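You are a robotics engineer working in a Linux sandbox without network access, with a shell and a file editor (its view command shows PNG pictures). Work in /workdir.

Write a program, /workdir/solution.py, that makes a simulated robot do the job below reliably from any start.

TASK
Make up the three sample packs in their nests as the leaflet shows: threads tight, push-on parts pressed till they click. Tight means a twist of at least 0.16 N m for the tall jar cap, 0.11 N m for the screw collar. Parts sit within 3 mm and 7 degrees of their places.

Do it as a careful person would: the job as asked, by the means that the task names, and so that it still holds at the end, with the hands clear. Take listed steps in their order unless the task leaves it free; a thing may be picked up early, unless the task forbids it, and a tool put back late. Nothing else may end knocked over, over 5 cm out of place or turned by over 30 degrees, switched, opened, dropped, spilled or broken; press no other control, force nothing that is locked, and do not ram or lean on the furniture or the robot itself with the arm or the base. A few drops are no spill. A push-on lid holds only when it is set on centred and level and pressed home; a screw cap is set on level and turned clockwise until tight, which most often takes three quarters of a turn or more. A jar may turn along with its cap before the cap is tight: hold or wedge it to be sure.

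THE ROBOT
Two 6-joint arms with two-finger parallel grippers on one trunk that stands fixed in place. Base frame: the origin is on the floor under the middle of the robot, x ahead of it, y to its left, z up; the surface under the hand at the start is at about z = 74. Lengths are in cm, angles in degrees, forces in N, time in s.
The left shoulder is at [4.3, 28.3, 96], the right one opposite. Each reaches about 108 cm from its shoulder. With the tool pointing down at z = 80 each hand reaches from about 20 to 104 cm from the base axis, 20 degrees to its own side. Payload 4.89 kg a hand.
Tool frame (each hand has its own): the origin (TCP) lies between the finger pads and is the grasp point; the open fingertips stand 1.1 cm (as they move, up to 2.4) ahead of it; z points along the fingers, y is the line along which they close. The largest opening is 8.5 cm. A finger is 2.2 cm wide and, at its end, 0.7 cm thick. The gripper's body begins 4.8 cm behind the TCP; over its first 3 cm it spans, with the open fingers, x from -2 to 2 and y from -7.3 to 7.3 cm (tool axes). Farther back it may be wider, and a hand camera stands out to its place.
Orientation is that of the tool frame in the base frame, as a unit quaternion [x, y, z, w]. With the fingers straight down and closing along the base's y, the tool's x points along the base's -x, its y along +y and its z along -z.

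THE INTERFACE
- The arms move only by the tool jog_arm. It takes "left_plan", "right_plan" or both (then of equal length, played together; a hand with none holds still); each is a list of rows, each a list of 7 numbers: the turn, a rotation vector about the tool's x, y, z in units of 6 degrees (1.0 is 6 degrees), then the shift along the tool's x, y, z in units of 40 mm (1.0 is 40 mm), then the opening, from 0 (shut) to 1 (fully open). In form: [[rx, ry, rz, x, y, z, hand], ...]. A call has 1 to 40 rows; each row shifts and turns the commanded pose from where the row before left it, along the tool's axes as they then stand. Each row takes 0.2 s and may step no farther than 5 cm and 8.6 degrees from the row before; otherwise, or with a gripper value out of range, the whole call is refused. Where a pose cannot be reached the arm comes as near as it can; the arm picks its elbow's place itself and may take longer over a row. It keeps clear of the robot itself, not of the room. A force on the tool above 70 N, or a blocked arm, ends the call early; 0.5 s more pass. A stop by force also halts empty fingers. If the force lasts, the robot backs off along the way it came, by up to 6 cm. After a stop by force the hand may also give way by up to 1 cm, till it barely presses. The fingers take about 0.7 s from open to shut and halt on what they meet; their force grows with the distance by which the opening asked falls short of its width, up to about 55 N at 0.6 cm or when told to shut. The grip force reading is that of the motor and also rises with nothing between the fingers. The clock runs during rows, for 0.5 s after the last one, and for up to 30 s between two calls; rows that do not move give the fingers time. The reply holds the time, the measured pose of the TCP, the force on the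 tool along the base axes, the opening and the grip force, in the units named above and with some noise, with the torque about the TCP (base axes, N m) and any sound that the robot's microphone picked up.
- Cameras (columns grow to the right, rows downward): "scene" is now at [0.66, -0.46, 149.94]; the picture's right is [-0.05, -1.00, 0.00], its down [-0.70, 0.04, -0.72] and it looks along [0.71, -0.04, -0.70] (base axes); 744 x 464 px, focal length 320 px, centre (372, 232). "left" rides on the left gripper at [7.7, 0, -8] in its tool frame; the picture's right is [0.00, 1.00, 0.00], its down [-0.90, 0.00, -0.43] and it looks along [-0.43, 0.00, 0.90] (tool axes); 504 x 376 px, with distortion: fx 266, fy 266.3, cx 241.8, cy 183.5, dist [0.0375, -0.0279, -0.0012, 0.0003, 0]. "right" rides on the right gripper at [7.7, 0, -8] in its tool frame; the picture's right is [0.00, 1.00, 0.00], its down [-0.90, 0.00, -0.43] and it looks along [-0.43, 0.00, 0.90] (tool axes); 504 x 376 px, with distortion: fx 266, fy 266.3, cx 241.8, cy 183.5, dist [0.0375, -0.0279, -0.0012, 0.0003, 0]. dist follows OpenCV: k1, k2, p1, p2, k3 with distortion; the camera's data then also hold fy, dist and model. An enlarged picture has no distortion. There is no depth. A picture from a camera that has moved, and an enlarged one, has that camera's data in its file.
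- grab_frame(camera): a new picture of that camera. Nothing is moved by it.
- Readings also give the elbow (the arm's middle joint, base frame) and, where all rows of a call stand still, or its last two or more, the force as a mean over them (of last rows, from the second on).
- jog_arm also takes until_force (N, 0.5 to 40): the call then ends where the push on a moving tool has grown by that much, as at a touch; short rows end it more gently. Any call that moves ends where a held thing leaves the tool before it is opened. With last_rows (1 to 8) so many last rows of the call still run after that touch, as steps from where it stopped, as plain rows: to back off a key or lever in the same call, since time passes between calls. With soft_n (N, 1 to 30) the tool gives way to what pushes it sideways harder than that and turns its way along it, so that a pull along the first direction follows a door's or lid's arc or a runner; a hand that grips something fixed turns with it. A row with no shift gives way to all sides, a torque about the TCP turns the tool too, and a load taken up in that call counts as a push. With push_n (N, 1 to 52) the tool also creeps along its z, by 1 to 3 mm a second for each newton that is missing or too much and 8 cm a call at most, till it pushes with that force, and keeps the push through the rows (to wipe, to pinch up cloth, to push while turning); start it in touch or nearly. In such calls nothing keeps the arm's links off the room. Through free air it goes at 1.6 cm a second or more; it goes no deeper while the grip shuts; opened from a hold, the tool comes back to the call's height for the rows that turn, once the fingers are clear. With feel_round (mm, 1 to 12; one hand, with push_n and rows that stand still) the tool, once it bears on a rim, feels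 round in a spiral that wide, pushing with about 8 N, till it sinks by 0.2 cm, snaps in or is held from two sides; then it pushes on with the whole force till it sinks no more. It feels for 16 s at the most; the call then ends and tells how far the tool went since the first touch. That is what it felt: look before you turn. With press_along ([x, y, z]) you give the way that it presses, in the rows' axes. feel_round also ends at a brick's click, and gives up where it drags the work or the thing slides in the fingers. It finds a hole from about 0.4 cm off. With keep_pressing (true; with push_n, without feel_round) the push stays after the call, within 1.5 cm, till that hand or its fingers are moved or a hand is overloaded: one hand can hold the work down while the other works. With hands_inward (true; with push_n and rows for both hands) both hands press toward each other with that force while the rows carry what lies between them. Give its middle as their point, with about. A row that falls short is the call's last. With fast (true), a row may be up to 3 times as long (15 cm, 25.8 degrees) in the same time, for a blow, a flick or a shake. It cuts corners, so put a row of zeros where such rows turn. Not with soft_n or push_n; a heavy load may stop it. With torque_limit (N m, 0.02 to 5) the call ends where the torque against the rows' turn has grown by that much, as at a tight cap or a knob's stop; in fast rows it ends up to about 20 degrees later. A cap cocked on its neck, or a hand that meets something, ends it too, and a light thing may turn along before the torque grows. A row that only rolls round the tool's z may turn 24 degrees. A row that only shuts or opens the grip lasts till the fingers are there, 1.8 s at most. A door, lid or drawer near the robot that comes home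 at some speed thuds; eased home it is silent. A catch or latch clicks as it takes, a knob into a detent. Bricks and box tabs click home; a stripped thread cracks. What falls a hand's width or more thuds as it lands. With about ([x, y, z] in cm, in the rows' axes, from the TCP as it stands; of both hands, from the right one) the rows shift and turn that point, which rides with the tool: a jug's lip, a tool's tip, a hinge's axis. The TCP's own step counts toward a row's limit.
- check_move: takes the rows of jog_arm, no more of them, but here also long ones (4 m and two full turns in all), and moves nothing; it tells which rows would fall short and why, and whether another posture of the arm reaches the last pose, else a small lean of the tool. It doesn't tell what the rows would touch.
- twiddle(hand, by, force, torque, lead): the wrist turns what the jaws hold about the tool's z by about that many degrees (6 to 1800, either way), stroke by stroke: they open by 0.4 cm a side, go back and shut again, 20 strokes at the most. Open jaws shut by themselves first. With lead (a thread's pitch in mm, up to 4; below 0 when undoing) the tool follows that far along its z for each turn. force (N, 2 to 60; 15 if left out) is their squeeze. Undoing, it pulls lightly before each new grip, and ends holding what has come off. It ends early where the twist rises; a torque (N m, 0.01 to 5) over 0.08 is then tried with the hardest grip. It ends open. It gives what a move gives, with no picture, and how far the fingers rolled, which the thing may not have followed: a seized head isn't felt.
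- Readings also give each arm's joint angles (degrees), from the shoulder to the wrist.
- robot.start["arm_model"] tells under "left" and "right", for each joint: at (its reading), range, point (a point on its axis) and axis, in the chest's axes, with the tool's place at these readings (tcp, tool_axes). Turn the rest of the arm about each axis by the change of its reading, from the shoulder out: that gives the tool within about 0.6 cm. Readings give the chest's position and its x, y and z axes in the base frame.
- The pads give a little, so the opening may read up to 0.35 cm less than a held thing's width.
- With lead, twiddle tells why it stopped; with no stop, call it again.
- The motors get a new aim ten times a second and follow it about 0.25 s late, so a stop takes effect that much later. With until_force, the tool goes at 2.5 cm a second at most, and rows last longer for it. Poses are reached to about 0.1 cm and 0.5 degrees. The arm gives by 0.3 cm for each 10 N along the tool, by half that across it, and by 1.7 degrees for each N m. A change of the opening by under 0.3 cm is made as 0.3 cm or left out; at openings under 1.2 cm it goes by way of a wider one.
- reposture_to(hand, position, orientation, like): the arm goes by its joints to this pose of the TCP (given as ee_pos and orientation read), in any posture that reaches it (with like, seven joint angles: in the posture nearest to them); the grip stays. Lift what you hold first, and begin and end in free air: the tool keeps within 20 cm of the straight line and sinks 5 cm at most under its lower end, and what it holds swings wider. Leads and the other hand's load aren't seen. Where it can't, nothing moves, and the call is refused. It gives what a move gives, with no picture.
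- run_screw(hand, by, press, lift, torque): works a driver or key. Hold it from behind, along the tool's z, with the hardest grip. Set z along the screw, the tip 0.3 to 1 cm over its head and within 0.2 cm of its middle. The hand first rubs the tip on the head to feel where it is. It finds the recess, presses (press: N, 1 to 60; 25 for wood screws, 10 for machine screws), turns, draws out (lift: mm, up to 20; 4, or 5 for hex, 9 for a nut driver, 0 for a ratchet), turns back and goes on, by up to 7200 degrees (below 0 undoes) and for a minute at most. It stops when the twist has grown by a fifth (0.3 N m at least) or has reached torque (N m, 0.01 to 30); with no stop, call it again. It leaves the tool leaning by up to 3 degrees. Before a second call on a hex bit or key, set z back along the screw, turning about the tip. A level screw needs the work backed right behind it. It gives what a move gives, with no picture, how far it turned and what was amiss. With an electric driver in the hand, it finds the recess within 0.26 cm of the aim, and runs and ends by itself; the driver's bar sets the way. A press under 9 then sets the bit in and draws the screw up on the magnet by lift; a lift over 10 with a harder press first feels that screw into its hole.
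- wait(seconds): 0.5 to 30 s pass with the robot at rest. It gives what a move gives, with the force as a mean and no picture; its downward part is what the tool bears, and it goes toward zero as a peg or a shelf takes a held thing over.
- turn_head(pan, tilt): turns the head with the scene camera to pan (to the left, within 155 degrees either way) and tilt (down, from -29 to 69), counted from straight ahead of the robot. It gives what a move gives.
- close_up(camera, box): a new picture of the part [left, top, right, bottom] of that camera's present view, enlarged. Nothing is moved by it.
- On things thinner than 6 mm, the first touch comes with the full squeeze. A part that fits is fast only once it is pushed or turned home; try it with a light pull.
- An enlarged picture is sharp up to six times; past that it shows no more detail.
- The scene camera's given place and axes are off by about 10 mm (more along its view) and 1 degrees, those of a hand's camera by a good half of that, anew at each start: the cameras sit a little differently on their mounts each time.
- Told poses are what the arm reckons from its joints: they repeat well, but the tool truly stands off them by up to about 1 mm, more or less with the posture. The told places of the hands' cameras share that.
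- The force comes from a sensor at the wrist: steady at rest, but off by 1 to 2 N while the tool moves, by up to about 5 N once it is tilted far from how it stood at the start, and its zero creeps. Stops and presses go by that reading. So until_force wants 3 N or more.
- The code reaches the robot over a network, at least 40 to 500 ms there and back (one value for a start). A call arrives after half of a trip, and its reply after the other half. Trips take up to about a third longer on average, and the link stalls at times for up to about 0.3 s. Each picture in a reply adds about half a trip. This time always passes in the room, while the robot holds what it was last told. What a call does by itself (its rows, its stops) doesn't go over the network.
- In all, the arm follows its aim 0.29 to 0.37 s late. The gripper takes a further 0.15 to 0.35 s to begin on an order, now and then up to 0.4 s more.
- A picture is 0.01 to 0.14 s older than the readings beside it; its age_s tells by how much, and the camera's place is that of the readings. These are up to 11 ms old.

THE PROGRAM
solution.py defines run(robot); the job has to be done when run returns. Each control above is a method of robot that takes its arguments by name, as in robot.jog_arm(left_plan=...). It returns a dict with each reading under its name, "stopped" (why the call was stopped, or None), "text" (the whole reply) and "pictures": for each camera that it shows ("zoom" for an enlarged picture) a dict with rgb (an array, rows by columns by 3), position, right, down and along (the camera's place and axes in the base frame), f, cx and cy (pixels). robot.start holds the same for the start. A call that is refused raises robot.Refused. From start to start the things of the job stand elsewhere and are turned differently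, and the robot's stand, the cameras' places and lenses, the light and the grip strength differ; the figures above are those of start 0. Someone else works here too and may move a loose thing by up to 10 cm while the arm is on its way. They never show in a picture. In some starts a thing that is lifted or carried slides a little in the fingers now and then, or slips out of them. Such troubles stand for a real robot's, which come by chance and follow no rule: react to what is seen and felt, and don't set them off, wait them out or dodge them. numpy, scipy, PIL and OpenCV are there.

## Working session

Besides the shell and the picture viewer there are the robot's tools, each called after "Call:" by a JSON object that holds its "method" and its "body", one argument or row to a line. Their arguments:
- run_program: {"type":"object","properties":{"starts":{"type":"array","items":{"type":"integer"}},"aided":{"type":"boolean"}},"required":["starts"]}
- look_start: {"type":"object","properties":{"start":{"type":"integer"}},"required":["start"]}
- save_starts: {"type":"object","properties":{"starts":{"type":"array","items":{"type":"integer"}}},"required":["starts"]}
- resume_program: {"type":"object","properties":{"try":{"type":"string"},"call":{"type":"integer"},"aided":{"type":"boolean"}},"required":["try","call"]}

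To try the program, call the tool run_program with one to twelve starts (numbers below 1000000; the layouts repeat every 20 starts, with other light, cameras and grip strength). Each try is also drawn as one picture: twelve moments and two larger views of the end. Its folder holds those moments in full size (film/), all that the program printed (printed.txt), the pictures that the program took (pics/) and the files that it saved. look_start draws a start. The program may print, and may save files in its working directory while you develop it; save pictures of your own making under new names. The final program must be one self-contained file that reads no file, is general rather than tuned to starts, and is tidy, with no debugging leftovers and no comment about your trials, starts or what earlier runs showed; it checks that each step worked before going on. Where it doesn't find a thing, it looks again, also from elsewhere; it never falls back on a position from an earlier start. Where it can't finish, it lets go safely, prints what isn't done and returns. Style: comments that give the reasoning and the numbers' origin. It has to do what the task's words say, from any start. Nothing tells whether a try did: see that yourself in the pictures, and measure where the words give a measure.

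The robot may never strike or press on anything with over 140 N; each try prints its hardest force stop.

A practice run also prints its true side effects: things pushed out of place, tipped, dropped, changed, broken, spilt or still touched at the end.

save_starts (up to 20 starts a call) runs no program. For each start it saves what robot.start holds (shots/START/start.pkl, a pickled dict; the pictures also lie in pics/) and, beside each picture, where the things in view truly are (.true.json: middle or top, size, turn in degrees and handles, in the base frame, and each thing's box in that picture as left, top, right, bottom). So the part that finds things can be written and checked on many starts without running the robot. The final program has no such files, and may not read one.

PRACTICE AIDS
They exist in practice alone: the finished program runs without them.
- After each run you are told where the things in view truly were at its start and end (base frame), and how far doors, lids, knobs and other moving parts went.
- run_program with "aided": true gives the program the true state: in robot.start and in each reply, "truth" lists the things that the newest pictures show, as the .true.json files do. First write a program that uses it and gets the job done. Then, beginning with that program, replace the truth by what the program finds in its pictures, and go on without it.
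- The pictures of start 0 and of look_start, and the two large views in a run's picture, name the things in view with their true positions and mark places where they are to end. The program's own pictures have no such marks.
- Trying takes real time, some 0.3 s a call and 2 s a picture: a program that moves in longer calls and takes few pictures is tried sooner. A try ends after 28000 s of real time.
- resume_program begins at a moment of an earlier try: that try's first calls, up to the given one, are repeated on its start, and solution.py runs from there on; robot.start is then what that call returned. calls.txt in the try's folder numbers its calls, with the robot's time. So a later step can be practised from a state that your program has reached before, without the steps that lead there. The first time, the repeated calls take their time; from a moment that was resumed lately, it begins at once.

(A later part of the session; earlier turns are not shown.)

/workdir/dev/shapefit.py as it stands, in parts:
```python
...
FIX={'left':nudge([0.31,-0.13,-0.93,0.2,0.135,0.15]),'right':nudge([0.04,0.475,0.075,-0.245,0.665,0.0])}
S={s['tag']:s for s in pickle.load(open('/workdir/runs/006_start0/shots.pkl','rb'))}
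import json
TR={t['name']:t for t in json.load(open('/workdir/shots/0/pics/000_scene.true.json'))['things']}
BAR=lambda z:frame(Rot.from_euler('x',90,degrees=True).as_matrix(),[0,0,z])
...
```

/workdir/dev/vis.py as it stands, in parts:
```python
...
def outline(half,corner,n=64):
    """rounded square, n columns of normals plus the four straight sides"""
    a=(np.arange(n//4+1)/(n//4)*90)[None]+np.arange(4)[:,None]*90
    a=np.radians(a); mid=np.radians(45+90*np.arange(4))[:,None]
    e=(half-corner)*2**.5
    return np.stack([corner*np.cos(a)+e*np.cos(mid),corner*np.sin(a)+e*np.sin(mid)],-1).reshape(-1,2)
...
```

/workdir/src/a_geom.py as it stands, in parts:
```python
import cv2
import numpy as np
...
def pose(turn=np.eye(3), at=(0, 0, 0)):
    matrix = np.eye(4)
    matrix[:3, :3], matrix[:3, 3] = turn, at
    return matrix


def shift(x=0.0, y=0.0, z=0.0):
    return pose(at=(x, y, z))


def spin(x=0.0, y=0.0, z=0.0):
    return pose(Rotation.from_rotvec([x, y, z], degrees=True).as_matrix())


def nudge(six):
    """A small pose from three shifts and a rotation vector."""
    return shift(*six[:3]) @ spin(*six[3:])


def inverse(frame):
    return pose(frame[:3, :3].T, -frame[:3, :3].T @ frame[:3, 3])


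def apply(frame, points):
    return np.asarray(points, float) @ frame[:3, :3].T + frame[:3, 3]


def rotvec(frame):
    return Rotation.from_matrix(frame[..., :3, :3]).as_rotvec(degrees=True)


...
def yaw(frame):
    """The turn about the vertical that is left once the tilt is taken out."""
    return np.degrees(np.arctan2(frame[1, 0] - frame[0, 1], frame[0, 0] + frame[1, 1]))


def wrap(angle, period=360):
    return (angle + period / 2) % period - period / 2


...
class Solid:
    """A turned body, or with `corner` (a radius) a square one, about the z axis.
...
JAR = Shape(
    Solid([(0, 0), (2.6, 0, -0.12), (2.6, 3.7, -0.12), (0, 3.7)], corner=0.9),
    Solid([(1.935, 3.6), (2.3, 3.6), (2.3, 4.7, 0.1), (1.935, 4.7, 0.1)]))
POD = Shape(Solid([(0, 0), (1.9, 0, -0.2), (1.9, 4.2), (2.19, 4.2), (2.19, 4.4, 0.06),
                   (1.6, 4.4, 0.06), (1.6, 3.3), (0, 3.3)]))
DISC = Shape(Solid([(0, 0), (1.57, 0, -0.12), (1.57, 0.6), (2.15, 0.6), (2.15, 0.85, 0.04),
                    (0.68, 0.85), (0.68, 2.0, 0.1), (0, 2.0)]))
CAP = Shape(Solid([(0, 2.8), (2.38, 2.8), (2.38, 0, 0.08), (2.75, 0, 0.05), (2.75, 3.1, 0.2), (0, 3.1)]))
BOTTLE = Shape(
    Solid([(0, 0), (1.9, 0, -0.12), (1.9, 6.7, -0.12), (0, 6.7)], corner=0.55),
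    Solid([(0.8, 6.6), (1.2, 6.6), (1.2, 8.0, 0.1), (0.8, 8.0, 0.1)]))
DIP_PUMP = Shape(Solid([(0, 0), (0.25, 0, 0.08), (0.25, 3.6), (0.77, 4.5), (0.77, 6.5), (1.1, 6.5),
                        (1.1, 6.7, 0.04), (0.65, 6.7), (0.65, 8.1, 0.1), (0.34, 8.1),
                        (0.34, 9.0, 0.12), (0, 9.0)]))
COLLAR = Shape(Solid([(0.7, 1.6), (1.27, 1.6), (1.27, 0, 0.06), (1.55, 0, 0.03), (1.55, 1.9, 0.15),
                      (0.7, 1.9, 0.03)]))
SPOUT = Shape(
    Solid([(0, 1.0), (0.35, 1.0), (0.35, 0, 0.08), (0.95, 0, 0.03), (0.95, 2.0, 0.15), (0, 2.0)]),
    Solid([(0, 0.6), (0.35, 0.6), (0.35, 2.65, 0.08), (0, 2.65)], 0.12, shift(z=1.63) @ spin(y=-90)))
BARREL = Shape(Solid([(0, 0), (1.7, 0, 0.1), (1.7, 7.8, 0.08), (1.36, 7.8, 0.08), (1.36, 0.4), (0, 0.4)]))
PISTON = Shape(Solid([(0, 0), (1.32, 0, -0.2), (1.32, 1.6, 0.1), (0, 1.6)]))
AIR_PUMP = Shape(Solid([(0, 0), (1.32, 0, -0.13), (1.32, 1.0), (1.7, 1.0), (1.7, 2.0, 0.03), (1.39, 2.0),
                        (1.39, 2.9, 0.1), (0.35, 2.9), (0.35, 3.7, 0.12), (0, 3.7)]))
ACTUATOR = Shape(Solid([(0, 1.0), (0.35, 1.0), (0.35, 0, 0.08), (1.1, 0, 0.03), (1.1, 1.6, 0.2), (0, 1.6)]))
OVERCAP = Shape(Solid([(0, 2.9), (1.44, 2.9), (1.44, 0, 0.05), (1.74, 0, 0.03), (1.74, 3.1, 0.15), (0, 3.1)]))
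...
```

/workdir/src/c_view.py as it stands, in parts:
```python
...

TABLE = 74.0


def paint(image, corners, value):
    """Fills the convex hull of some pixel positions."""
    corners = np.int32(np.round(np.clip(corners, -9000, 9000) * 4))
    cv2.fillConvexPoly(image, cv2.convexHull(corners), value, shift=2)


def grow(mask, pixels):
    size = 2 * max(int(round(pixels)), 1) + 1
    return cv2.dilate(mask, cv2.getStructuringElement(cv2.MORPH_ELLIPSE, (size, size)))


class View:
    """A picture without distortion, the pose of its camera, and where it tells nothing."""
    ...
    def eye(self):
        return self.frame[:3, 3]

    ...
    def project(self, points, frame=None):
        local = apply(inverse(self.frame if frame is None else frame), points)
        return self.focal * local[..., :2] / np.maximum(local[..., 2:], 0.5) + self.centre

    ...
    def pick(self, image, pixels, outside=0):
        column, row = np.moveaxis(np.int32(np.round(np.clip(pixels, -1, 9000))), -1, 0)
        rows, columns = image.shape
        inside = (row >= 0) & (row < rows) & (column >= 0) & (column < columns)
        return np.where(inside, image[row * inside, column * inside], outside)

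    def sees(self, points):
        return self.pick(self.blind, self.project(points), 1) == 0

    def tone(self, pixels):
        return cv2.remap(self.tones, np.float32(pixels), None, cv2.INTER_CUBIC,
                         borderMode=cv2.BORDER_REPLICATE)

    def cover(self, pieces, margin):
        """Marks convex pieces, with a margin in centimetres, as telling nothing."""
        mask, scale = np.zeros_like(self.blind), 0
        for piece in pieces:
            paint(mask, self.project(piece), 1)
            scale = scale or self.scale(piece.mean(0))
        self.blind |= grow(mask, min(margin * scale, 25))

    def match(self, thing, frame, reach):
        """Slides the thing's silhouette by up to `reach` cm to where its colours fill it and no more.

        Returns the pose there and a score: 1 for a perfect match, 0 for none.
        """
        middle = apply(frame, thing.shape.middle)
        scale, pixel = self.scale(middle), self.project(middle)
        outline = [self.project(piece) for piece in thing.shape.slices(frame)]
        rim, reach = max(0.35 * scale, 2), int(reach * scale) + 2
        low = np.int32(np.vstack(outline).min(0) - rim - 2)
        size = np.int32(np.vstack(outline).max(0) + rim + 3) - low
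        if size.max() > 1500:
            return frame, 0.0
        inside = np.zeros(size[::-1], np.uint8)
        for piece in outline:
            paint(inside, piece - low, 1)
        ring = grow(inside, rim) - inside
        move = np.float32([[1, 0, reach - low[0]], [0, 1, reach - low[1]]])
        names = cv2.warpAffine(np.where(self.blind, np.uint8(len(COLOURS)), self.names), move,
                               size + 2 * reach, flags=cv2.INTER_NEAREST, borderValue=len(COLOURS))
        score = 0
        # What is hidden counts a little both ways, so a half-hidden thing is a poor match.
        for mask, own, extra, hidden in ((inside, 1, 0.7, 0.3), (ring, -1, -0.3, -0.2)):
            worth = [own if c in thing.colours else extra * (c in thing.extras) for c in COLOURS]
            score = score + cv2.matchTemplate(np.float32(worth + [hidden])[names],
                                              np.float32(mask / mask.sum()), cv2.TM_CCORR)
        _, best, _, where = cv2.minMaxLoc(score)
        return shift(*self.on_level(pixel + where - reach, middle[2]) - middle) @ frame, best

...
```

Call:
{"method": "run_program", "body": {
  "starts": [0],
  "aided": true
}}

```text
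start 0: the program ran to its end; ended at 1 s after 5 calls; force stops 0; side effects: none; picture: runs/014_start0/film.png
truly, at the start (base frame, cm): square jar middle [65.2, -4.5, 76.3], turned -47.0 degrees; refill pod middle [73.9, 32.5, 76.2], turned -28.0 degrees; sealing disc middle [97.5, 39.3, 75.0], turned -149.0 degrees; square bottle middle [94.3, -22.4, 78.0], turned 22.0 degrees; dip tube pump middle [82.9, -17.7, 79.2], turned -65.0 degrees; airless barrel middle [79.3, -39.3, 77.9], turned 155.0 degrees; follower piston middle [69.5, -13.6, 74.8], turned 4.0 degrees; tall jar cap middle [60.9, 15.8, 75.5], turned 42.0 degrees; screw collar middle [59.8, -22.8, 74.9], turned 29.0 degrees; spout head middle [86.1, -32.6, 75.0], turned 25.0 degrees; airless pump middle [72.5, -45.2, 75.8], turned 143.0 degrees; airless actuator middle [90.5, 40.4, 74.8], turned 143.0 degrees; blue overcap middle [85.5, 32.0, 75.5], turned 84.0 degrees; dip tube stand middle [82.9, -17.7, 77.6], turned -65.0 degrees
truly, at the end (base frame, cm): square jar middle [65.2, -4.5, 76.3], turned -47.0 degrees; refill pod middle [73.9, 32.5, 76.2], turned -28.0 degrees; sealing disc middle [97.5, 39.3, 75.0], turned -149.0 degrees; square bottle middle [94.3, -22.4, 78.0], turned 22.0 degrees; dip tube pump middle [82.9, -17.7, 79.2], turned -65.0 degrees; airless barrel middle [79.3, -39.3, 77.9], turned 155.0 degrees; follower piston middle [69.5, -13.6, 74.8], turned 4.0 degrees; tall jar cap middle [60.9, 15.8, 75.5], turned 42.0 degrees; screw collar middle [59.8, -22.8, 74.9], turned 29.0 degrees; spout head middle [86.1, -32.6, 75.0], turned 25.0 degrees; airless pump middle [72.5, -45.2, 75.8], turned 143.0 degrees; airless actuator middle [90.5, 40.4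, 74.8], turned 143.0 degrees; blue overcap middle [85.5, 32.0, 75.5], turned 84.0 degrees; dip tube stand middle [82.9, -17.7, 77.6], turned -65.0 degrees
.8, -22.8, 74.9], 'size': [3.1, 3.1, 1.9], 'yaw': 29.0, 'tilt': 0, 'foot_top_z': [74.0, 75.9]}, {'name': 'spout head', 'centre': [86.1, -32.6, 75.0], 'size': [1.9, 3.6, 2.0], 'yaw': 25.0, 'tilt': 0, 'foot_top_z': [74.0, 76.0]}, {'name': 'airless pump', 'centre': [72.5, -45.2, 75.8], 'size': [3.4, 3.4, 3.7], 'yaw': 143.0, 'tilt': 0, 'foot_top_z': [74.0, 77.7]}, {'name': 'airless actuator', 'centre': [90.5, 40.4, 74.8], 'size': [2.2, 2.2, 1.6], 'yaw': 143.0, 'tilt': 0, 'foot_top_z': [74.0, 75.6]}, {'name': 'blue overcap', 'centre': [85.5, 32.0, 75.5], 'size': [3.5, 3.5, 3.1], 'yaw': 84.0, 'tilt': 0, 'foot_top_z': [74.0, 77.1]}, {'name': 'dip tube stand', 'centre': [82.9, -17.7, 77.6], 'size': [5.4, 5.4, 7.2], 'yaw': -65.0, 'tilt': 0, 'foot_top_z': [74.0, 81.2]}]}
left hand would fall short: row 1 (row 1: joint 3 at its end (1 is at the shoulder); short by 6.1 cm and 0.0 degrees; no clear posture reaches the last pose from here; it does with the tool turned by [-21.0, -21.0, 0.0] degrees about the base axes)
left hand would fall short: row 2 (row 2: joint 3 at its end (1 is at the shoulder); short by 0.1 cm and 47.0 degrees; no clear posture reaches the last pose from here; it does with the tool turned by [-5.0, 11.0, -9.0] degrees about the base axes)
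time: 1.2
left_ee_pos: [62.85, 21.61, 100.76]
left_orientation: [-0.001, 1.0, 0.0, 0.001]
left_force: [0.2, 0.1, -0.3]
left_wrist_torque: [0.01, 0.04, 0.0]
left_finger_gap: 8.53
left_gripper_force: 0.0
left_joint angles: [6.9, 15.8, 0.0, 92.0, 107.9, 90.0, 7.0]
left_elbow: [17.4, 39.89, 136.9]
right_ee_pos: [62.05, -34.18, 100.94]
right_orientation: [0.0, 1.0, 0.0, 0.0]
right_force: [0.0, 0.2, 0.2]
right_wrist_torque: [-0.04, 0.0, 0.0]
right_finger_gap: 8.53
right_gripper_force: 0.1
right_joint angles: [-5.8, 10.7, 0.0, 98.1, 108.8, 90.0, -5.7]
right_elbow: [13.91, -42.11, 137.81]
left joints allow a turn about the tool's z of: [180.0, -160.0]
chest position: [-0.0, 0.01, 96.01]
chest axes: [[1.0, 0.0, 0.0], [0.0, 1.0, 0.0], [0.0, 0.0, 1.0]]
head pan, tilt: [-2.9, 44.3]
['stopped', 'text', 'time', 'left_ee_pos', 'left_orientation', 'left_force', 'left_wrist_torque', 'left_finger_gap', 'left_gripper_force', 'left_joint angles', 'left_elbow', 'right_ee_pos', 'right_orientation', 'right_force', 'right_wrist_torque', 'right_finger_gap', 'right_gripper_force', 'right_joint angles', 'right_elbow', "left joints allow a turn about the tool's z of", 'chest position', 'chest axes', 'head pan, tilt', 'truth', 'pictures']
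```

```bash
cd /workdir/src; cat > b_parts.py <<'E'


class Fixture(Shape):
    """Three blocks on a plate, along y; x points away from the robot."""

    PITCH, TOP, FLOOR = 8.6, 3.0, 1.4

    def __init__(self):
        block = [(0, 0), (3.7, 0), (3.7, self.TOP, -0.1), (0, self.TOP)]
        plate = [(0, 0), (4.3, 0), (4.3, 0.8), (0, 0.8)]
        super().__init__(*[Solid(block, 1.05, shift(y=k * self.PITCH)) for k in (1, 0, -1)],
                         *[Solid(plate, 0.1, shift(y=y)) for y in (10.2, 3.4, -3.4, -10.2)])
        # White on white, only the feet of the chamfers round blocks and pockets show well.
        points, tangents = [], []
        for k, pocket in zip((1, 0, -1), ((2.64, 0.0), (1.93, 0.0), (1.735, None))):
            for (half, corner), z in (((3.7, 1.05), self.TOP - 0.1), (pocket, self.TOP - 0.15)):
                ring = Solid([(0, 0), (half, 0), (half, z), (0, z)], corner)
                off_corner = np.linalg.norm(ring.rings[2, :, :2], axis=1) < 1.38 * half
                points.append(ring.rings[2, off_corner] + [0, k * self.PITCH, 0])
                tangents.append(np.cross([0, 0, 1], ring.normals[1, off_corner]))
        self.lines = np.vstack(points), np.vstack(tangents)

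    def edges(self, frame, eye):
        return apply(frame, self.lines[0]), self.lines[1] @ frame[:3, :3].T


class Board(Shape):
    """The leaflet: 42 cm wide, its top 26.5 cm up and 18.6 cm back. The origin is on its lower edge."""

    def __init__(self):
        self.rungs = np.array([[(18.6 * t, y, 26.5 * t) for y in (-21, 21)] for t in np.linspace(0, 1, 20)])
        self.height, self.middle, self.size = 26.5, self.rungs.mean((0, 1)), 26.5

    def slices(self, frame):
        for i in range(len(self.rungs) - 1):
            strip = self.rungs[i:i + 2].reshape(-1, 3)
            yield apply(frame, np.vstack([strip, strip * [1, 1, 0]]))


# Colours as log(red / green), log(blue / green) and log(brightness), each less the mat's, which
# takes out light and colour cast. Lit faces, shaded faces and glare have an entry each.
COLOURS = {
    "mat": [(0, 0, 0), (0.01, 0, -0.5)],
    "white": [(0.25, 0.105, 0.5), (0.21, 0.13, -0.2)],
    "paper": [(0.28, 0.05, 0.45), (0.26, 0.04, -0.1)],
    "pink": [(0.52, 0.11, 0.1), (0.75, 0.11, -0.8)],
    "gold": [(0.38, -0.42, 0.2), (0.14, -0.5, -0.4), (0.32, -0.17, 0.9)],
    "brown": [(0.65, -0.25, -0.7), (0.8, -0.45, -0.2), (0.5, -0.12, -0.9)],
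    "teal": [(-0.45, 0.02, 0)],
    "sky": [(-0.01, 0.22, -0.1)],
    "blue": [(-0.02, 0.42, 0)],
    "navy": [(-0.25, 0.7, -0.2), (0, 0.62, 0.2)],
    "black": [(0.1, 0.12, -1.25)],
}
PALE = ("white", "paper")
TABLE = 74.0


@dataclass(eq=False)
class Thing:
    """Something on the bench, and what is known of it."""

    name: str
    shape: Shape
    colours: tuple            # what it mostly shows
    extras: tuple = ()        # what it shows in places: label, glare, shade
    period: int = 0           # degrees of turn after which its outline repeats; 0 if it is round
    frame: np.ndarray = None  # its pose, as last seen

    def rests(self):
        """The poses in which it may stand or lie at the bench's origin."""
        return [shift(z=TABLE) @ spin(z=a) for a in range(0, self.period or 1, 15)]


@dataclass(eq=False)
class Part(Thing):
    """A part of a pack. Its label or spout is on its -x side, so that it fits with the fixture's yaw."""

    nest: int = 0             # 1, 0 or -1: the fixture's left, middle or right pocket
    seat: float = 0.0         # height of its foot over the pocket's floor, once fitted
    entry: float = 0.0        # how far above that its foot passes the rim that takes it
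    width: float = 0.0        # across the place where it is held
    bite: float = 0.0         # height of the fingertips over its foot
    short: float = 0.0        # how far above its seat it is when the hand meets resistance
    clicks: bool = False
    twist: float = 0.0        # N m that make its thread tight
    label: tuple = ()         # lower edge, upper edge and half width of its label
    front_known: bool = False
    fitted: bool = False


def leaflet_parts():
    """The parts in the order of the leaflet's steps 2 to 6."""
    return [
        Part("square jar", JAR, ("pink",), ("brown", "black"), 90,
             nest=1, seat=0.0, entry=1.6, width=5.2, bite=2.2, label=(1.7, 2.9, 1.4)),
        Part("square bottle", BOTTLE, ("brown",), PALE + ("black", "pink", "gold"), 90,
             nest=0, seat=0.0, entry=1.6, width=3.8, bite=4.5, label=(2.4, 4.6, 1.2)),
        Part("airless barrel", BARREL, ("sky",), PALE + ("blue",),
             nest=-1, seat=0.0, entry=1.6, width=3.4, bite=5.0, label=(4.3, 6.0, 1.1)),

        # The pod and the piston are let go as the fingertips meet the rim, and slide down alone.
        Part("refill pod", POD, ("teal",), PALE,
             nest=1, seat=0.6, entry=4.1, width=4.38, bite=3.4, short=0.7),
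        Part("dip tube pump", DIP_PUMP, PALE,
             nest=0, seat=1.5, entry=6.5, width=1.3, bite=6.95),
        Part("follower piston", PISTON, ("navy",), ("blue",),
             nest=-1, seat=0.4, entry=7.4, width=2.64, bite=0.7, short=6.7),

        Part("sealing disc", DISC, PALE,
             nest=1, seat=4.35, entry=0.65, width=1.38, bite=1.08),
        Part("screw collar", COLLAR, ("gold",), PALE + ("brown", "black"),
             nest=0, seat=6.66, entry=3.85, width=3.1, bite=0.5, short=0.6, twist=0.11),
        Part("airless pump", AIR_PUMP, PALE, ("sky", "black"),
             nest=-1, seat=6.8, entry=1.0, width=3.4, bite=1.2, short=0.14, clicks=True),

        Part("tall jar cap", CAP, ("gold",), PALE + ("brown",),
             nest=1, seat=3.7, entry=2.65, width=5.5, bite=0.8, short=0.5, twist=0.16),
        Part("spout head", SPOUT, ("black",), (), 360,
             nest=0, seat=9.6, entry=0.9, width=1.9, bite=0.45, short=0.7, clicks=True),
        Part("airless actuator", ACTUATOR, PALE,
             nest=-1, seat=9.7, entry=0.8, width=2.2, bite=0.35, short=0.65, clicks=True),

        Part("blue overcap", OVERCAP, ("blue",), ("sky", "navy"),
             nest=-1, seat=8.8, entry=2.5, width=3.46, bite=0.8, short=0.13, clicks=True),
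    ]
E
sed -i 's/^import cv2$/from dataclasses import dataclass\n\nimport cv2/' a_geom.py
python3 - <<'E'
s=open('c_view.py').read()
s=s.replace("TABLE = 74.0\n\n\n","\n")
a=s.index("    def cover(self"); b=s.index("    def match(self")
s=s[:a]+'''    def outline(self, pieces, margin):
        """The pixels that some convex pieces cover, with a margin in centimetres."""
        mask, scales = np.zeros_like(self.blind), []
        for piece in pieces:
            paint(mask, self.project(piece), 1)
            scales.append(self.scale(piece.mean(0)))
        return grow(mask, min(margin * min(scales), 25))

'''+s[b:]
s+='''
    def across(self, camera, points, tangents):
        """Pixels of edge points and the unit normals to their edges."""
        pixels = self.project(points, camera)
        along = self.project(points + 0.01 * tangents, camera) - pixels
        return pixels, along[:, ::-1] * [1, -1] / (np.linalg.norm(along, axis=1, keepdims=True) + 1e-9)

    def nearest_edges(self, pixels, normals, reach):
        """The way along each normal to the likeliest edge within `reach` pixels, and how clear it is."""
        steps = np.arange(-reach - 1.5, reach + 1.51, 0.5)
        line = self.tone(pixels[:, None] + steps[:, None] * normals[:, None])
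        change = np.linalg.norm(line[:, 4:] - line[:, :-4], axis=2)
        before, here, after, steps = change[:, :-2], change[:, 1:-1], change[:, 2:], steps[3:-3]
        # A strong edge should not win outright over a clear one that is nearer.
        worth = np.minimum(here, 1.2 + 0.2 * here) * (here >= before) * (here > after)
        best = np.arange(len(pixels)), (worth * np.exp(-0.5 * (steps / reach) ** 2)).argmax(1)
        bend = np.minimum(before[best] - 2 * here[best] + after[best], -1e-6)
        way = steps[best[1]] + np.clip(0.25 * (before[best] - after[best]) / bend, -0.5, 0.5)
        return way, np.clip(worth[best], 0, 1) * (worth[best] > 0.25)

    def measure(self, shape, frame, spread, axes=np.eye(4), hidden=None):
        """Fits a shape's edges, starting from `frame`.

        `spread` tells how far off that may be, as shifts along and turns about `axes`.
        Returns the pose and the share of the edge points that the picture bears out.
        """
        spread, middle = np.maximum(spread, 1e-3), apply(frame, shape.middle)
        pivot, scale = pose(axes[:3, :3], middle), self.scale(middle)

        def moved(six):
            return pivot @ nudge(six) @ inverse(pivot)

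        def camera(six):
            return inverse(moved(six)) @ self.frame

        def sight(six):
            points, tangents = shape.edges(moved(six) @ frame, self.eye)
            seen = self.sees(points) & (hidden is None or self.pick(hidden, self.project(points)) == 0)
            back = inverse(moved(six))
            return self, apply(back, points[seen]), tangents[seen] @ back[:3, :3].T, camera

        six = np.zeros(6)
        _, points, tangents, _ = sight(six)
        if len(points) < 15:
            return frame, 0.0
        # Trial poses first, so that the fit does not settle on a neighbouring edge.
        normals, local = self.across(self.frame, points, tangents)[1], apply(inverse(pivot), points)
        scatter = np.random.default_rng(0).standard_normal((500, 6)) * np.linspace(0, 1.5, 500)[:, None] ** 0.5
        for share, reach in ((1.0, 0.10), (0.35, 0.05)):
            trials = six + share * scatter * spread
            turns = Rotation.from_rotvec(trials[:, 3:], degrees=True).as_matrix()
            pixels = self.project(apply(pivot, local @ turns.transpose(0, 2, 1) + trials[:, None, :3]))
            step = normals * max(reach * scale, 1.5)
            change = np.linalg.norm(self.tone(pixels + step) - self.tone(pixels - step), axis=2)
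            six = trials[((change / (change + 1)).mean(1) - 0.004 * ((trials / spread) ** 2).sum(1)).argmax()]
        for reach in (0.09, 0.05):
            six, share = fit_edges([sight(six)], six, spread, [max(reach * scale, 2.0)] * 2)
        return moved(six) @ frame, share


def fit_edges(sights, values, spread, reaches):
    """Robust least squares that lays model edges on picture edges.

    Each sight is a view, edge points, their tangents and the camera's pose as a function of the
    values. `spread` ties the values to zero. Returns the values and the share of points matched.
    """
    # Edge points next to each other err alike, so each counts as if good to 1.5 pixels only.
    tie = np.diag((1.5 / np.asarray(spread)) ** 2)
    for reach in reaches:
        slopes, ways, weights = [], [], []
        for view, points, tangents, camera in sights:
            if len(points) < 15:
                return values, 0.0
            pixels, normals = view.across(camera(values), points, tangents)
            way, weight = view.nearest_edges(pixels, normals, reach)
            slopes.append([((view.project(points, camera(values + step)) - pixels) * normals).sum(1) / 1e-4
                           for step in 1e-4 * np.eye(len(values))])
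            ways.append(way)
            weights.append(weight)
        slopes, ways, weights = np.hstack(slopes), np.hstack(ways), np.hstack(weights)
        change = np.zeros(len(values))
        for slack in (0.6, 0.6, 0.3, 0.3, 0.3):
            trust = weights / (1 + ((ways - change @ slopes) / (0.4 + slack * reach)) ** 2) ** 2
            change = np.linalg.solve((slopes * trust) @ slopes.T + tie, slopes @ (trust * ways) - tie @ values)
        values = values + change
    return values, np.mean((weights > 0) & (abs(ways - change @ slopes) < 0.4 + 0.4 * reach))
'''
open('c_view.py','w').write(s)
E
cat > d_arm.py <<'E'


# ---------------------------------------------------------------------------
# Arms and hands
# ---------------------------------------------------------------------------

DOWN = spin(y=180)  # fingers down, closing along y, the hand's camera on the robot's side
OPEN = 8.5


class Trouble(Exception):
    """A step did not work as it should; it can be tried again after a new look."""


def tip(gap):
    """How far the fingertips stand ahead of the TCP: they swing on links 5.75 cm long."""
    return np.sqrt(5.75 ** 2 - (3.7 - (8.53 - gap) / 2) ** 2) - 3.3


def finger_line(gap):
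    """One finger from the pad's tip round its back to the palm, as (half thickness, y, z)."""
    y, z = gap / 2, tip(gap)
    return np.array([(1.1, y, z), (1.1, y + 0.7, z), (1.1, y + 1.35, z - 0.6), (1.15, y + 1.35, z - 4.0),
                     (1.4, y + 3.1, z - 4.6), (1.8, 6.2 + 0.1 * gap, -6.4 - 0.3 * gap), (2.0, 0.0, -8.2)])


def mirrored(points, sides=(1, -1)):
    return np.vstack([np.asarray(points) * [x, y, 1] for x in (1, -1) for y in sides])


def hand_pieces(gap):
    """The convex pieces of the hand that its own camera sees."""
    line, heel = finger_line(gap), (1.2, gap / 2, tip(gap) - 4.2)
    return [mirrored([*piece, heel], [side]) for piece in (line[:4], line[3:]) for side in (1, -1)] + [
        mirrored([(1.5, 2.0, -4.8), (2.0, 4.2, -8.2)])]


def hand_points(gap):
    """Points on the hand's outside, close enough that no part fits between them."""
    line = finger_line(gap)
    fingers = np.vstack([np.linspace(a, b, int(np.linalg.norm(b - a)) + 2) for a, b in zip(line, line[1:-1])])
    body = [apply(spin(z=a), (3.8, 0, z)) for a in range(0, 360, 30) for z in (-10, -14, -18)]
    # The camera is a 2.4 cm cube on a bracket and may sit 1 cm off; a plug block stands opposite.
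    camera = [(x, y, z) for x, z in ((5, -10), (6, -8.5), (7.5, -7.3), (9, -7.3), (10.3, -10), (-3.5, -8.2),
                                     (-5.5, -8.2), (-5.5, -12)) for y in (-1.5, 0, 1.5)]
    return np.vstack([mirrored(fingers), mirrored(fingers * [0, 1, 1])[:2 * len(fingers)],
                      mirrored([(1.5, 0, -4.8), (1.5, 2, -4.8)]), body, camera])


def camera_frame(picture):
    axes = np.column_stack([picture["right"], picture["down"], picture["along"]])
    return pose(Rotation.from_matrix(axes).as_matrix(), picture["position"])


def enlarge(robot, camera, lens, frame, points):
    """An enlarged picture that takes in these points, as far as the camera's field allows."""
    local = apply(inverse(frame), points)
    pixels = lens["f"] * local[:, :2] / np.maximum(local[:, 2:], 1) + [lens["cx"], lens["cy"]]
    full = np.array(lens["rgb"].shape[1::-1])
    # Past six times an enlargement shows no more.
    size = full * np.clip((np.ptp(pixels, axis=0) / full).max(), 1 / 6, 1)
    corner = np.clip((pixels.min(0) + pixels.max(0) - size) / 2, 0, full - size)
    box = [int(round(value)) for value in (*corner, *corner + size)]
    return robot.close_up(camera=camera, box=box)["pictures"]["zoom"]


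class Arm:
    """One arm with its hand and camera. `readings` is shared by both and holds the latest reply."""

    TURNING = [0, 1, 3, 4, 5, 6]  # the third of the seven told joints is a dummy

    def __init__(self, robot, readings, side):
        self.robot, self.readings, self.side = robot, readings, side
        self.sign = 1 if side == "left" else -1
        model = robot.start["arm_model"][side]
        chest = pose(np.transpose(robot.start["chest axes"]), robot.start["chest position"])
        self.home, self.home_frame = np.array(model["at"])[self.TURNING], self.frame
        self.hinges = apply(chest, model["point"])[self.TURNING]
        self.axes = np.array(model["axis"])[self.TURNING] @ chest[:3, :3].T
        # Near their ends joints leave no room to correct; a straight elbow also moves in jerks.
        self.limits = np.array(model["range"])[self.TURNING] + [8, -8]
        self.lens = robot.start["pictures"][side]
        self.mount = inverse(self.frame) @ camera_frame(self.lens)
        self.opening = OPEN
        self.load = None  # the part in the hand
        self.hold = None  # its pose in the tool's frame

    def read(self, name):
        return np.array(self.readings[f"{self.side}_{name}"])

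    @property
    def frame(self):
        return pose(Rotation.from_quat(self.read("orientation")).as_matrix(), self.read("ee_pos"))

    @property
    def joints(self):
        return self.read("joint angles")[self.TURNING]

    def forward(self, joints):
        """Tool poses, joint positions and joint axes for rows of joint angles."""
        moved, hinges, axes = np.tile(np.eye(4), (len(joints), 1, 1)), [], []
        for hinge, axis, angles in zip(self.hinges, self.axes, (joints - self.home).T):
            hinges.append(moved[:, :3, :3] @ hinge + moved[:, :3, 3])
            axes.append(moved[:, :3, :3] @ axis)
            turn = np.tile(np.eye(4), (len(joints), 1, 1))
            turn[:, :3, :3] = Rotation.from_rotvec(np.outer(angles, axis), degrees=True).as_matrix()
            moved = moved @ shift(*hinge) @ turn @ shift(*-hinge)
        return moved @ self.home_frame, np.stack(hinges, 1), np.stack(axes, 1)

    def solve(self, frames):
        """Joint angles for tool poses, in the posture that the arm began in, and which are in reach."""
        frames = np.asarray(frames)
        joints = np.tile(self.home, (len(frames), 1))
        # The last joint starts out where it would stand for a tool that points straight down.
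        joints[:, 5] += self.axes[5, 2] * np.array([yaw(f @ inverse(self.home_frame)) for f in frames])
        for _ in range(16):
            reached, hinges, axes = self.forward(joints)
            miss = frames[:, :3, 3] - reached[:, :3, 3]
            # A turn of one radian weighs like 25 cm, the length of the hand.
            miss = np.c_[miss, 25 * np.radians(rotvec(frames @ np.linalg.inv(reached)))]
            slopes = np.concatenate([np.cross(axes, reached[:, None, :3, 3] - hinges), 25 * axes], 2)
            step = np.linalg.solve(slopes @ slopes.transpose(0, 2, 1) + np.eye(6), slopes @ miss[..., None])
            step = np.degrees(step[..., 0])
            joints += step / np.maximum(abs(step).max(1, keepdims=True) / 25, 1)
            joints[:, 2] = np.maximum(joints[:, 2], 5)
        joints[:, 5] = wrap(joints[:, 5])
        within = ((joints > self.limits[:, 0]) & (joints < self.limits[:, 1])).all(1)
        return joints, within & (np.linalg.norm(miss, axis=1) < 0.05)

    def outside(self, frames, joints, points):
        """These points of the hand, and the undersides of the wrist's housings, at each pose."""
        hand = points @ frames[:, :3, :3].transpose(0, 2, 1) + frames[:, None, :3, 3]
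        housing = np.array([(0, 0, -6.5)] + [apply(spin(z=a), (7, 0, -3)) for a in range(0, 360, 60)])
        wrist = self.forward(joints)[1][:, 3:, None] + housing
        return np.concatenate([hand, wrist.reshape(len(frames), -1, 3)], 1)

    def jog(self, rows, **options):
        plan = [[*map(float, row), float(self.opening / OPEN)] for row in rows]
        self.readings.update(self.robot.jog_arm(**{f"{self.side}_plan": plan}, **options))
        if self.load and self.read("finger_gap") < 0.5:
            raise Trouble(f"the {self.load.name} is no longer in the fingers")
        return self.readings["stopped"]

    def rest(self, rows, **options):
        return self.jog([[0] * 6] * rows, **options)

    def jaws(self, opening):
        self.opening = min(opening, OPEN)
        self.rest(1)

    def follow(self, frames, step=4.8, **options):
        """Straight lines through the poses; a pose given twice makes a row of rest.

        Returns why the arm was stopped, or None.
        """
        while frames:
            track = [self.frame]
            for goal in frames:
                here = track[-1]
                turn, way = rotvec(inverse(here) @ goal), goal[:3, 3] - here[:3, 3]
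                count = int(max(np.linalg.norm(way) / step, np.linalg.norm(turn) / 8.4)) + 1
                track += [shift(*way * k / count) @ here @ spin(*turn * k / count) for k in range(1, count + 1)]
            moves = [inverse(a) @ b for a, b in zip(track, track[1:41])]
            stopped = self.jog([[*rotvec(move) / 6, *move[:3, 3] / 4] for move in moves], **options)
            if stopped:
                return stopped
            frames = track[41:]
        return None

    def miss(self, goal):
        """How far the fingers are from a pose; a degree counts as the 0.1 cm it makes over their length."""
        error = inverse(goal) @ self.frame
        return max(np.linalg.norm(error[:3, 3]), 0.1 * np.linalg.norm(rotvec(error)))

    def move(self, frames, step=4.8):
        """Goes through the poses and comes to rest at the last."""
        stopped = self.follow([*frames, frames[-1], frames[-1]], step)
        if self.miss(frames[-1]) > 0.6:
            raise Trouble(f"the {self.side} arm did not get where it should: {stopped}")

    def trim(self, goal):
        """A move ends within 0.1 cm; a second small one gets a third of that."""
        for _ in range(3):
            if self.miss(goal) > 0.045:
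                self.follow([goal, goal], step=1.0)

    def look(self, target, half):
        """A view of what lies within `half` cm of a point."""
        camera = self.frame @ self.mount
        corners = target + half * np.array([camera[:3, 0], -camera[:3, 0], camera[:3, 1], -camera[:3, 1]])
        view = View(enlarge(self.robot, self.side, self.lens, camera, corners), camera)
        pieces = hand_pieces(float(self.read("finger_gap")))
        view.blind |= view.outline([apply(self.frame, piece) for piece in pieces], 0.2)
        return view
E
cat > /workdir/dev/load.py <<'E'
import glob,pickle,time,sys
SRC=''.join(open(f).read() for f in sorted(glob.glob('/workdir/src/[a-z]_*.py')))
open('/tmp/sol.py','w').write(SRC)
exec(compile(SRC,'/tmp/sol.py','exec'))
np.set_printoptions(precision=3,suppress=True,linewidth=170)
PAL=np.uint8([(0,70,0),(255,255,255),(220,200,140),(255,120,160),(255,200,0),(130,60,0),(0,220,200),(140,190,255),(40,90,255),(0,0,160),(0,0,0)])
def draw(v,P=None,im=None,col=(255,0,0)):
    if im is None:
        im=np.uint8(v.rgb).copy(); im[v.blind>0]=im[v.blind>0]//2+np.uint8([0,0,90])
    if P is not None:
        for u in v.project(P):
            if abs(u).max()<5000: cv2.circle(im,tuple(np.int32(np.round(u*16))),10,col,-1,cv2.LINE_AA,4)
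    return im
def sheet(ims,cols,path='/tmp/a.png',sc=1,flip=True):
    H=max(i.shape[0] for i in ims); W=max(i.shape[1] for i in ims); rows=(len(ims)+cols-1)//cols
    M=np.zeros((rows*H,cols*W,3),np.uint8)
    for k,i in enumerate(ims): M[k//cols*H:k//cols*H+i.shape[0],k%cols*W:k%cols*W+i.shape[1]]=i[::-1,::-1] if flip else i
    cv2.imwrite(path,cv2.resize(M,None,fx=sc,fy=sc,interpolation=cv2.INTER_AREA)[...,::-1])
E
cat > /tmp/a.py <<'E'
exec(open('/workdir/dev/load.py').read())
class R: start=pickle.load(open('/workdir/shots/0/start.pkl','rb'))
S=pickle.load(open('/workdir/runs/006_start0/shots.pkl','rb'))
for side in ('left','right'):
    a=Arm(R,dict(R.start),side); F=np.array([pose(s['R'],s['p']) for s in S if s['hand']==side]); J=np.array([s['joints'] for s in S if s['hand']==side])[:,a.TURNING]
    t=time.time(); q,ok=a.solve(F); print(time.time()-t,ok.mean(),abs(q-J)[ok].max(0),J[~ok], a.mount.round(3))
FIX={'left':nudge([0.31,-0.13,-0.93,0.2,0.135,0.15]),'right':nudge([0.04,0.475,0.075,-0.245,0.665,0.0])}
MOUNT=pose(Rotation.from_matrix(np.column_stack([[0,1,0],[-0.903,0,-0.43],[-0.43,0,0.903]])).as_matrix(),[7.7,0,-8])
import json
TR={t['name']:t for t in json.load(open('/workdir/shots/0/pics/000_scene.true.json'))['things']}
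S={s['tag']:s for s in S}; ims=[]
def view(s):
    T=pose(s['R'],s['p']); v=View(s['pic'],T@MOUNT@FIX[s['hand']]); v.blind|=v.outline([apply(T,p) for p in hand_pieces(s['gap'])],.2); return v,T
for p in leaflet_parts():
    t=TR[p.name]; W=shift(*t['centre'][:2],t['foot_top_z'][0])@spin(z=t['yaw']+90)@shift(.85 if p.shape is SPOUT else 0)
    o=[]
    for tag in ('hover','around'):
        v,T=view(S[p.name+' '+tag]); t0=time.time()
        F,q=v.measure(p.shape,shift(.2,-.2)@W,[.25,.25,.07,0,0,4 if p.period else 0]); o.append(f"{(F-W)[:3,3]} {wrap(yaw(F)-yaw(W)):.1f} q{q:.2f}")
    H=inverse(T)@F; H[1,3]=0
    v,T=view(S[p.name+' held'])
    F,q=v.measure(p.shape,T@H,[.06,.03,.25,.3,2,1 if p.period==360 else 0],T); d=inverse(T)@F
    print(p.name[-6:],*o,'held',(d-H)[:3,3],rotvec(d@inverse(H)).round(1),f'q{q:.2f} t{time.time()-t0:.2f}')
    ims.append(draw(v,p.shape.edges(F,v.eye)[0]))
sheet(ims,5,sc=.8)
E
python3 /tmp/a.py
```

```text
0.01015615463256836 0.96875 [0.079 0.092 0.156 0.146 0.092 0.141] [[-6.6 74.4  2.6 77.3 90.  -6.6]] [[-0.001 -0.903 -0.43   7.65 ]
 [ 1.     0.    -0.003  0.155]
 [ 0.002 -0.43   0.903 -7.99 ]
 [ 0.     0.     0.     1.   ]]
0.009785652160644531 0.9696969696969697 [0.052 0.122 0.206 0.18  0.08  0.093] [[  4.   73.7   4.3  78.3  89.8 -18.1]] [[-0.001 -0.903 -0.43   7.67 ]
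 [ 1.     0.    -0.002 -0.18 ]
 [ 0.002 -0.43   0.903 -8.13 ]
 [ 0.     0.     0.     1.   ]]
re jar [ 0.065  0.015 -0.03 ] 0.0 q0.77 [0.075 0.032 0.014] -0.3 q0.73 held [-0.024 -0.008  0.125] [-0.1  0.6 -0. ] q0.79 t0.14
bottle [ 0.095  0.049 -0.114] -0.1 q0.71 [ 0.101  0.068 -0.028] -0.2 q0.77 held [ 0.  0. -0.] [ 0.  0. -0.] q0.00 t0.13
barrel [-0.003 -0.02   0.067] -0.0 q0.76 [ 0.051 -0.021  0.031] -0.0 q0.72 held [ 0.048 -0.013 -0.131] [ 0.3 -0.3  0. ] q0.83 t0.11
ll pod [0.016 0.002 0.028] -0.0 q0.80 [ 0.05   0.017 -0.025] -0.0 q0.76 held [-0.061 -0.039  0.033] [-0.1 -0.8 -0. ] q0.79 t0.11
e pump [-0.048  0.052  0.026] -0.0 q0.45 [ 0.065  0.057 -0.06 ] -0.0 q0.50 held [ 0.061 -0.    -0.032] [-0.  0. -0.] q0.78 t0.14
piston [-0.024  0.017  0.053] -0.0 q0.84 [0.035 0.002 0.009] -0.0 q0.80 held [-0.053 -0.004  0.053] [ 0.  -1.2  0. ] q0.88 t0.07
g disc [0.03  0.003 0.044] -0.0 q0.67 [ 0.073 -0.012 -0.033] -0.0 q0.61 held [-0.069 -0.014  0.273] [ 0.  -0.2  0. ] q0.74 t0.08
collar [ 0.002  0.03  -0.052] -0.0 q0.68 [ 0.075  0.055 -0.003] 0.0 q0.72 held [-0.003 -0.026  0.002] [-0.1 -0.2 -0. ] q0.69 t0.10
s pump [-0.033  0.052 -0.025] -0.0 q0.67 [-0.012  0.047  0.054] -0.0 q0.65 held [-0.029 -0.014  0.049] [-0.1  0.5  0. ] q0.75 t0.11
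ar cap [ 0.034 -0.002 -0.02 ] -0.0 q0.77 [ 0.081  0.01  -0.057] -0.0 q0.61 held [-0.035 -0.016  0.04 ] [-0.  -1.4 -0. ] q0.90 t0.07
t head [ 0.066  0.053 -0.045] -0.5 q0.69 [ 0.062 -0.001 -0.068] -0.7 q0.69 held [-0.068 -0.003  0.061] [ 0.  -2.6 -0.6] q0.74 t0.07
tuator [0.047 0.056 0.049] 0.0 q0.71 [0.056 0.061 0.006] 0.0 q0.78 held [-0.012 -0.022  0.015] [-0.   0.3  0. ] q0.72 t0.05
vercap [-0.01   0.055  0.017] -0.0 q0.90 [-0.007  0.008 -0.011] -0.0 q0.82 held [-0.06  -0.018  0.02 ] [ 0.   1.7 -0. ] q0.85 t0.06
```

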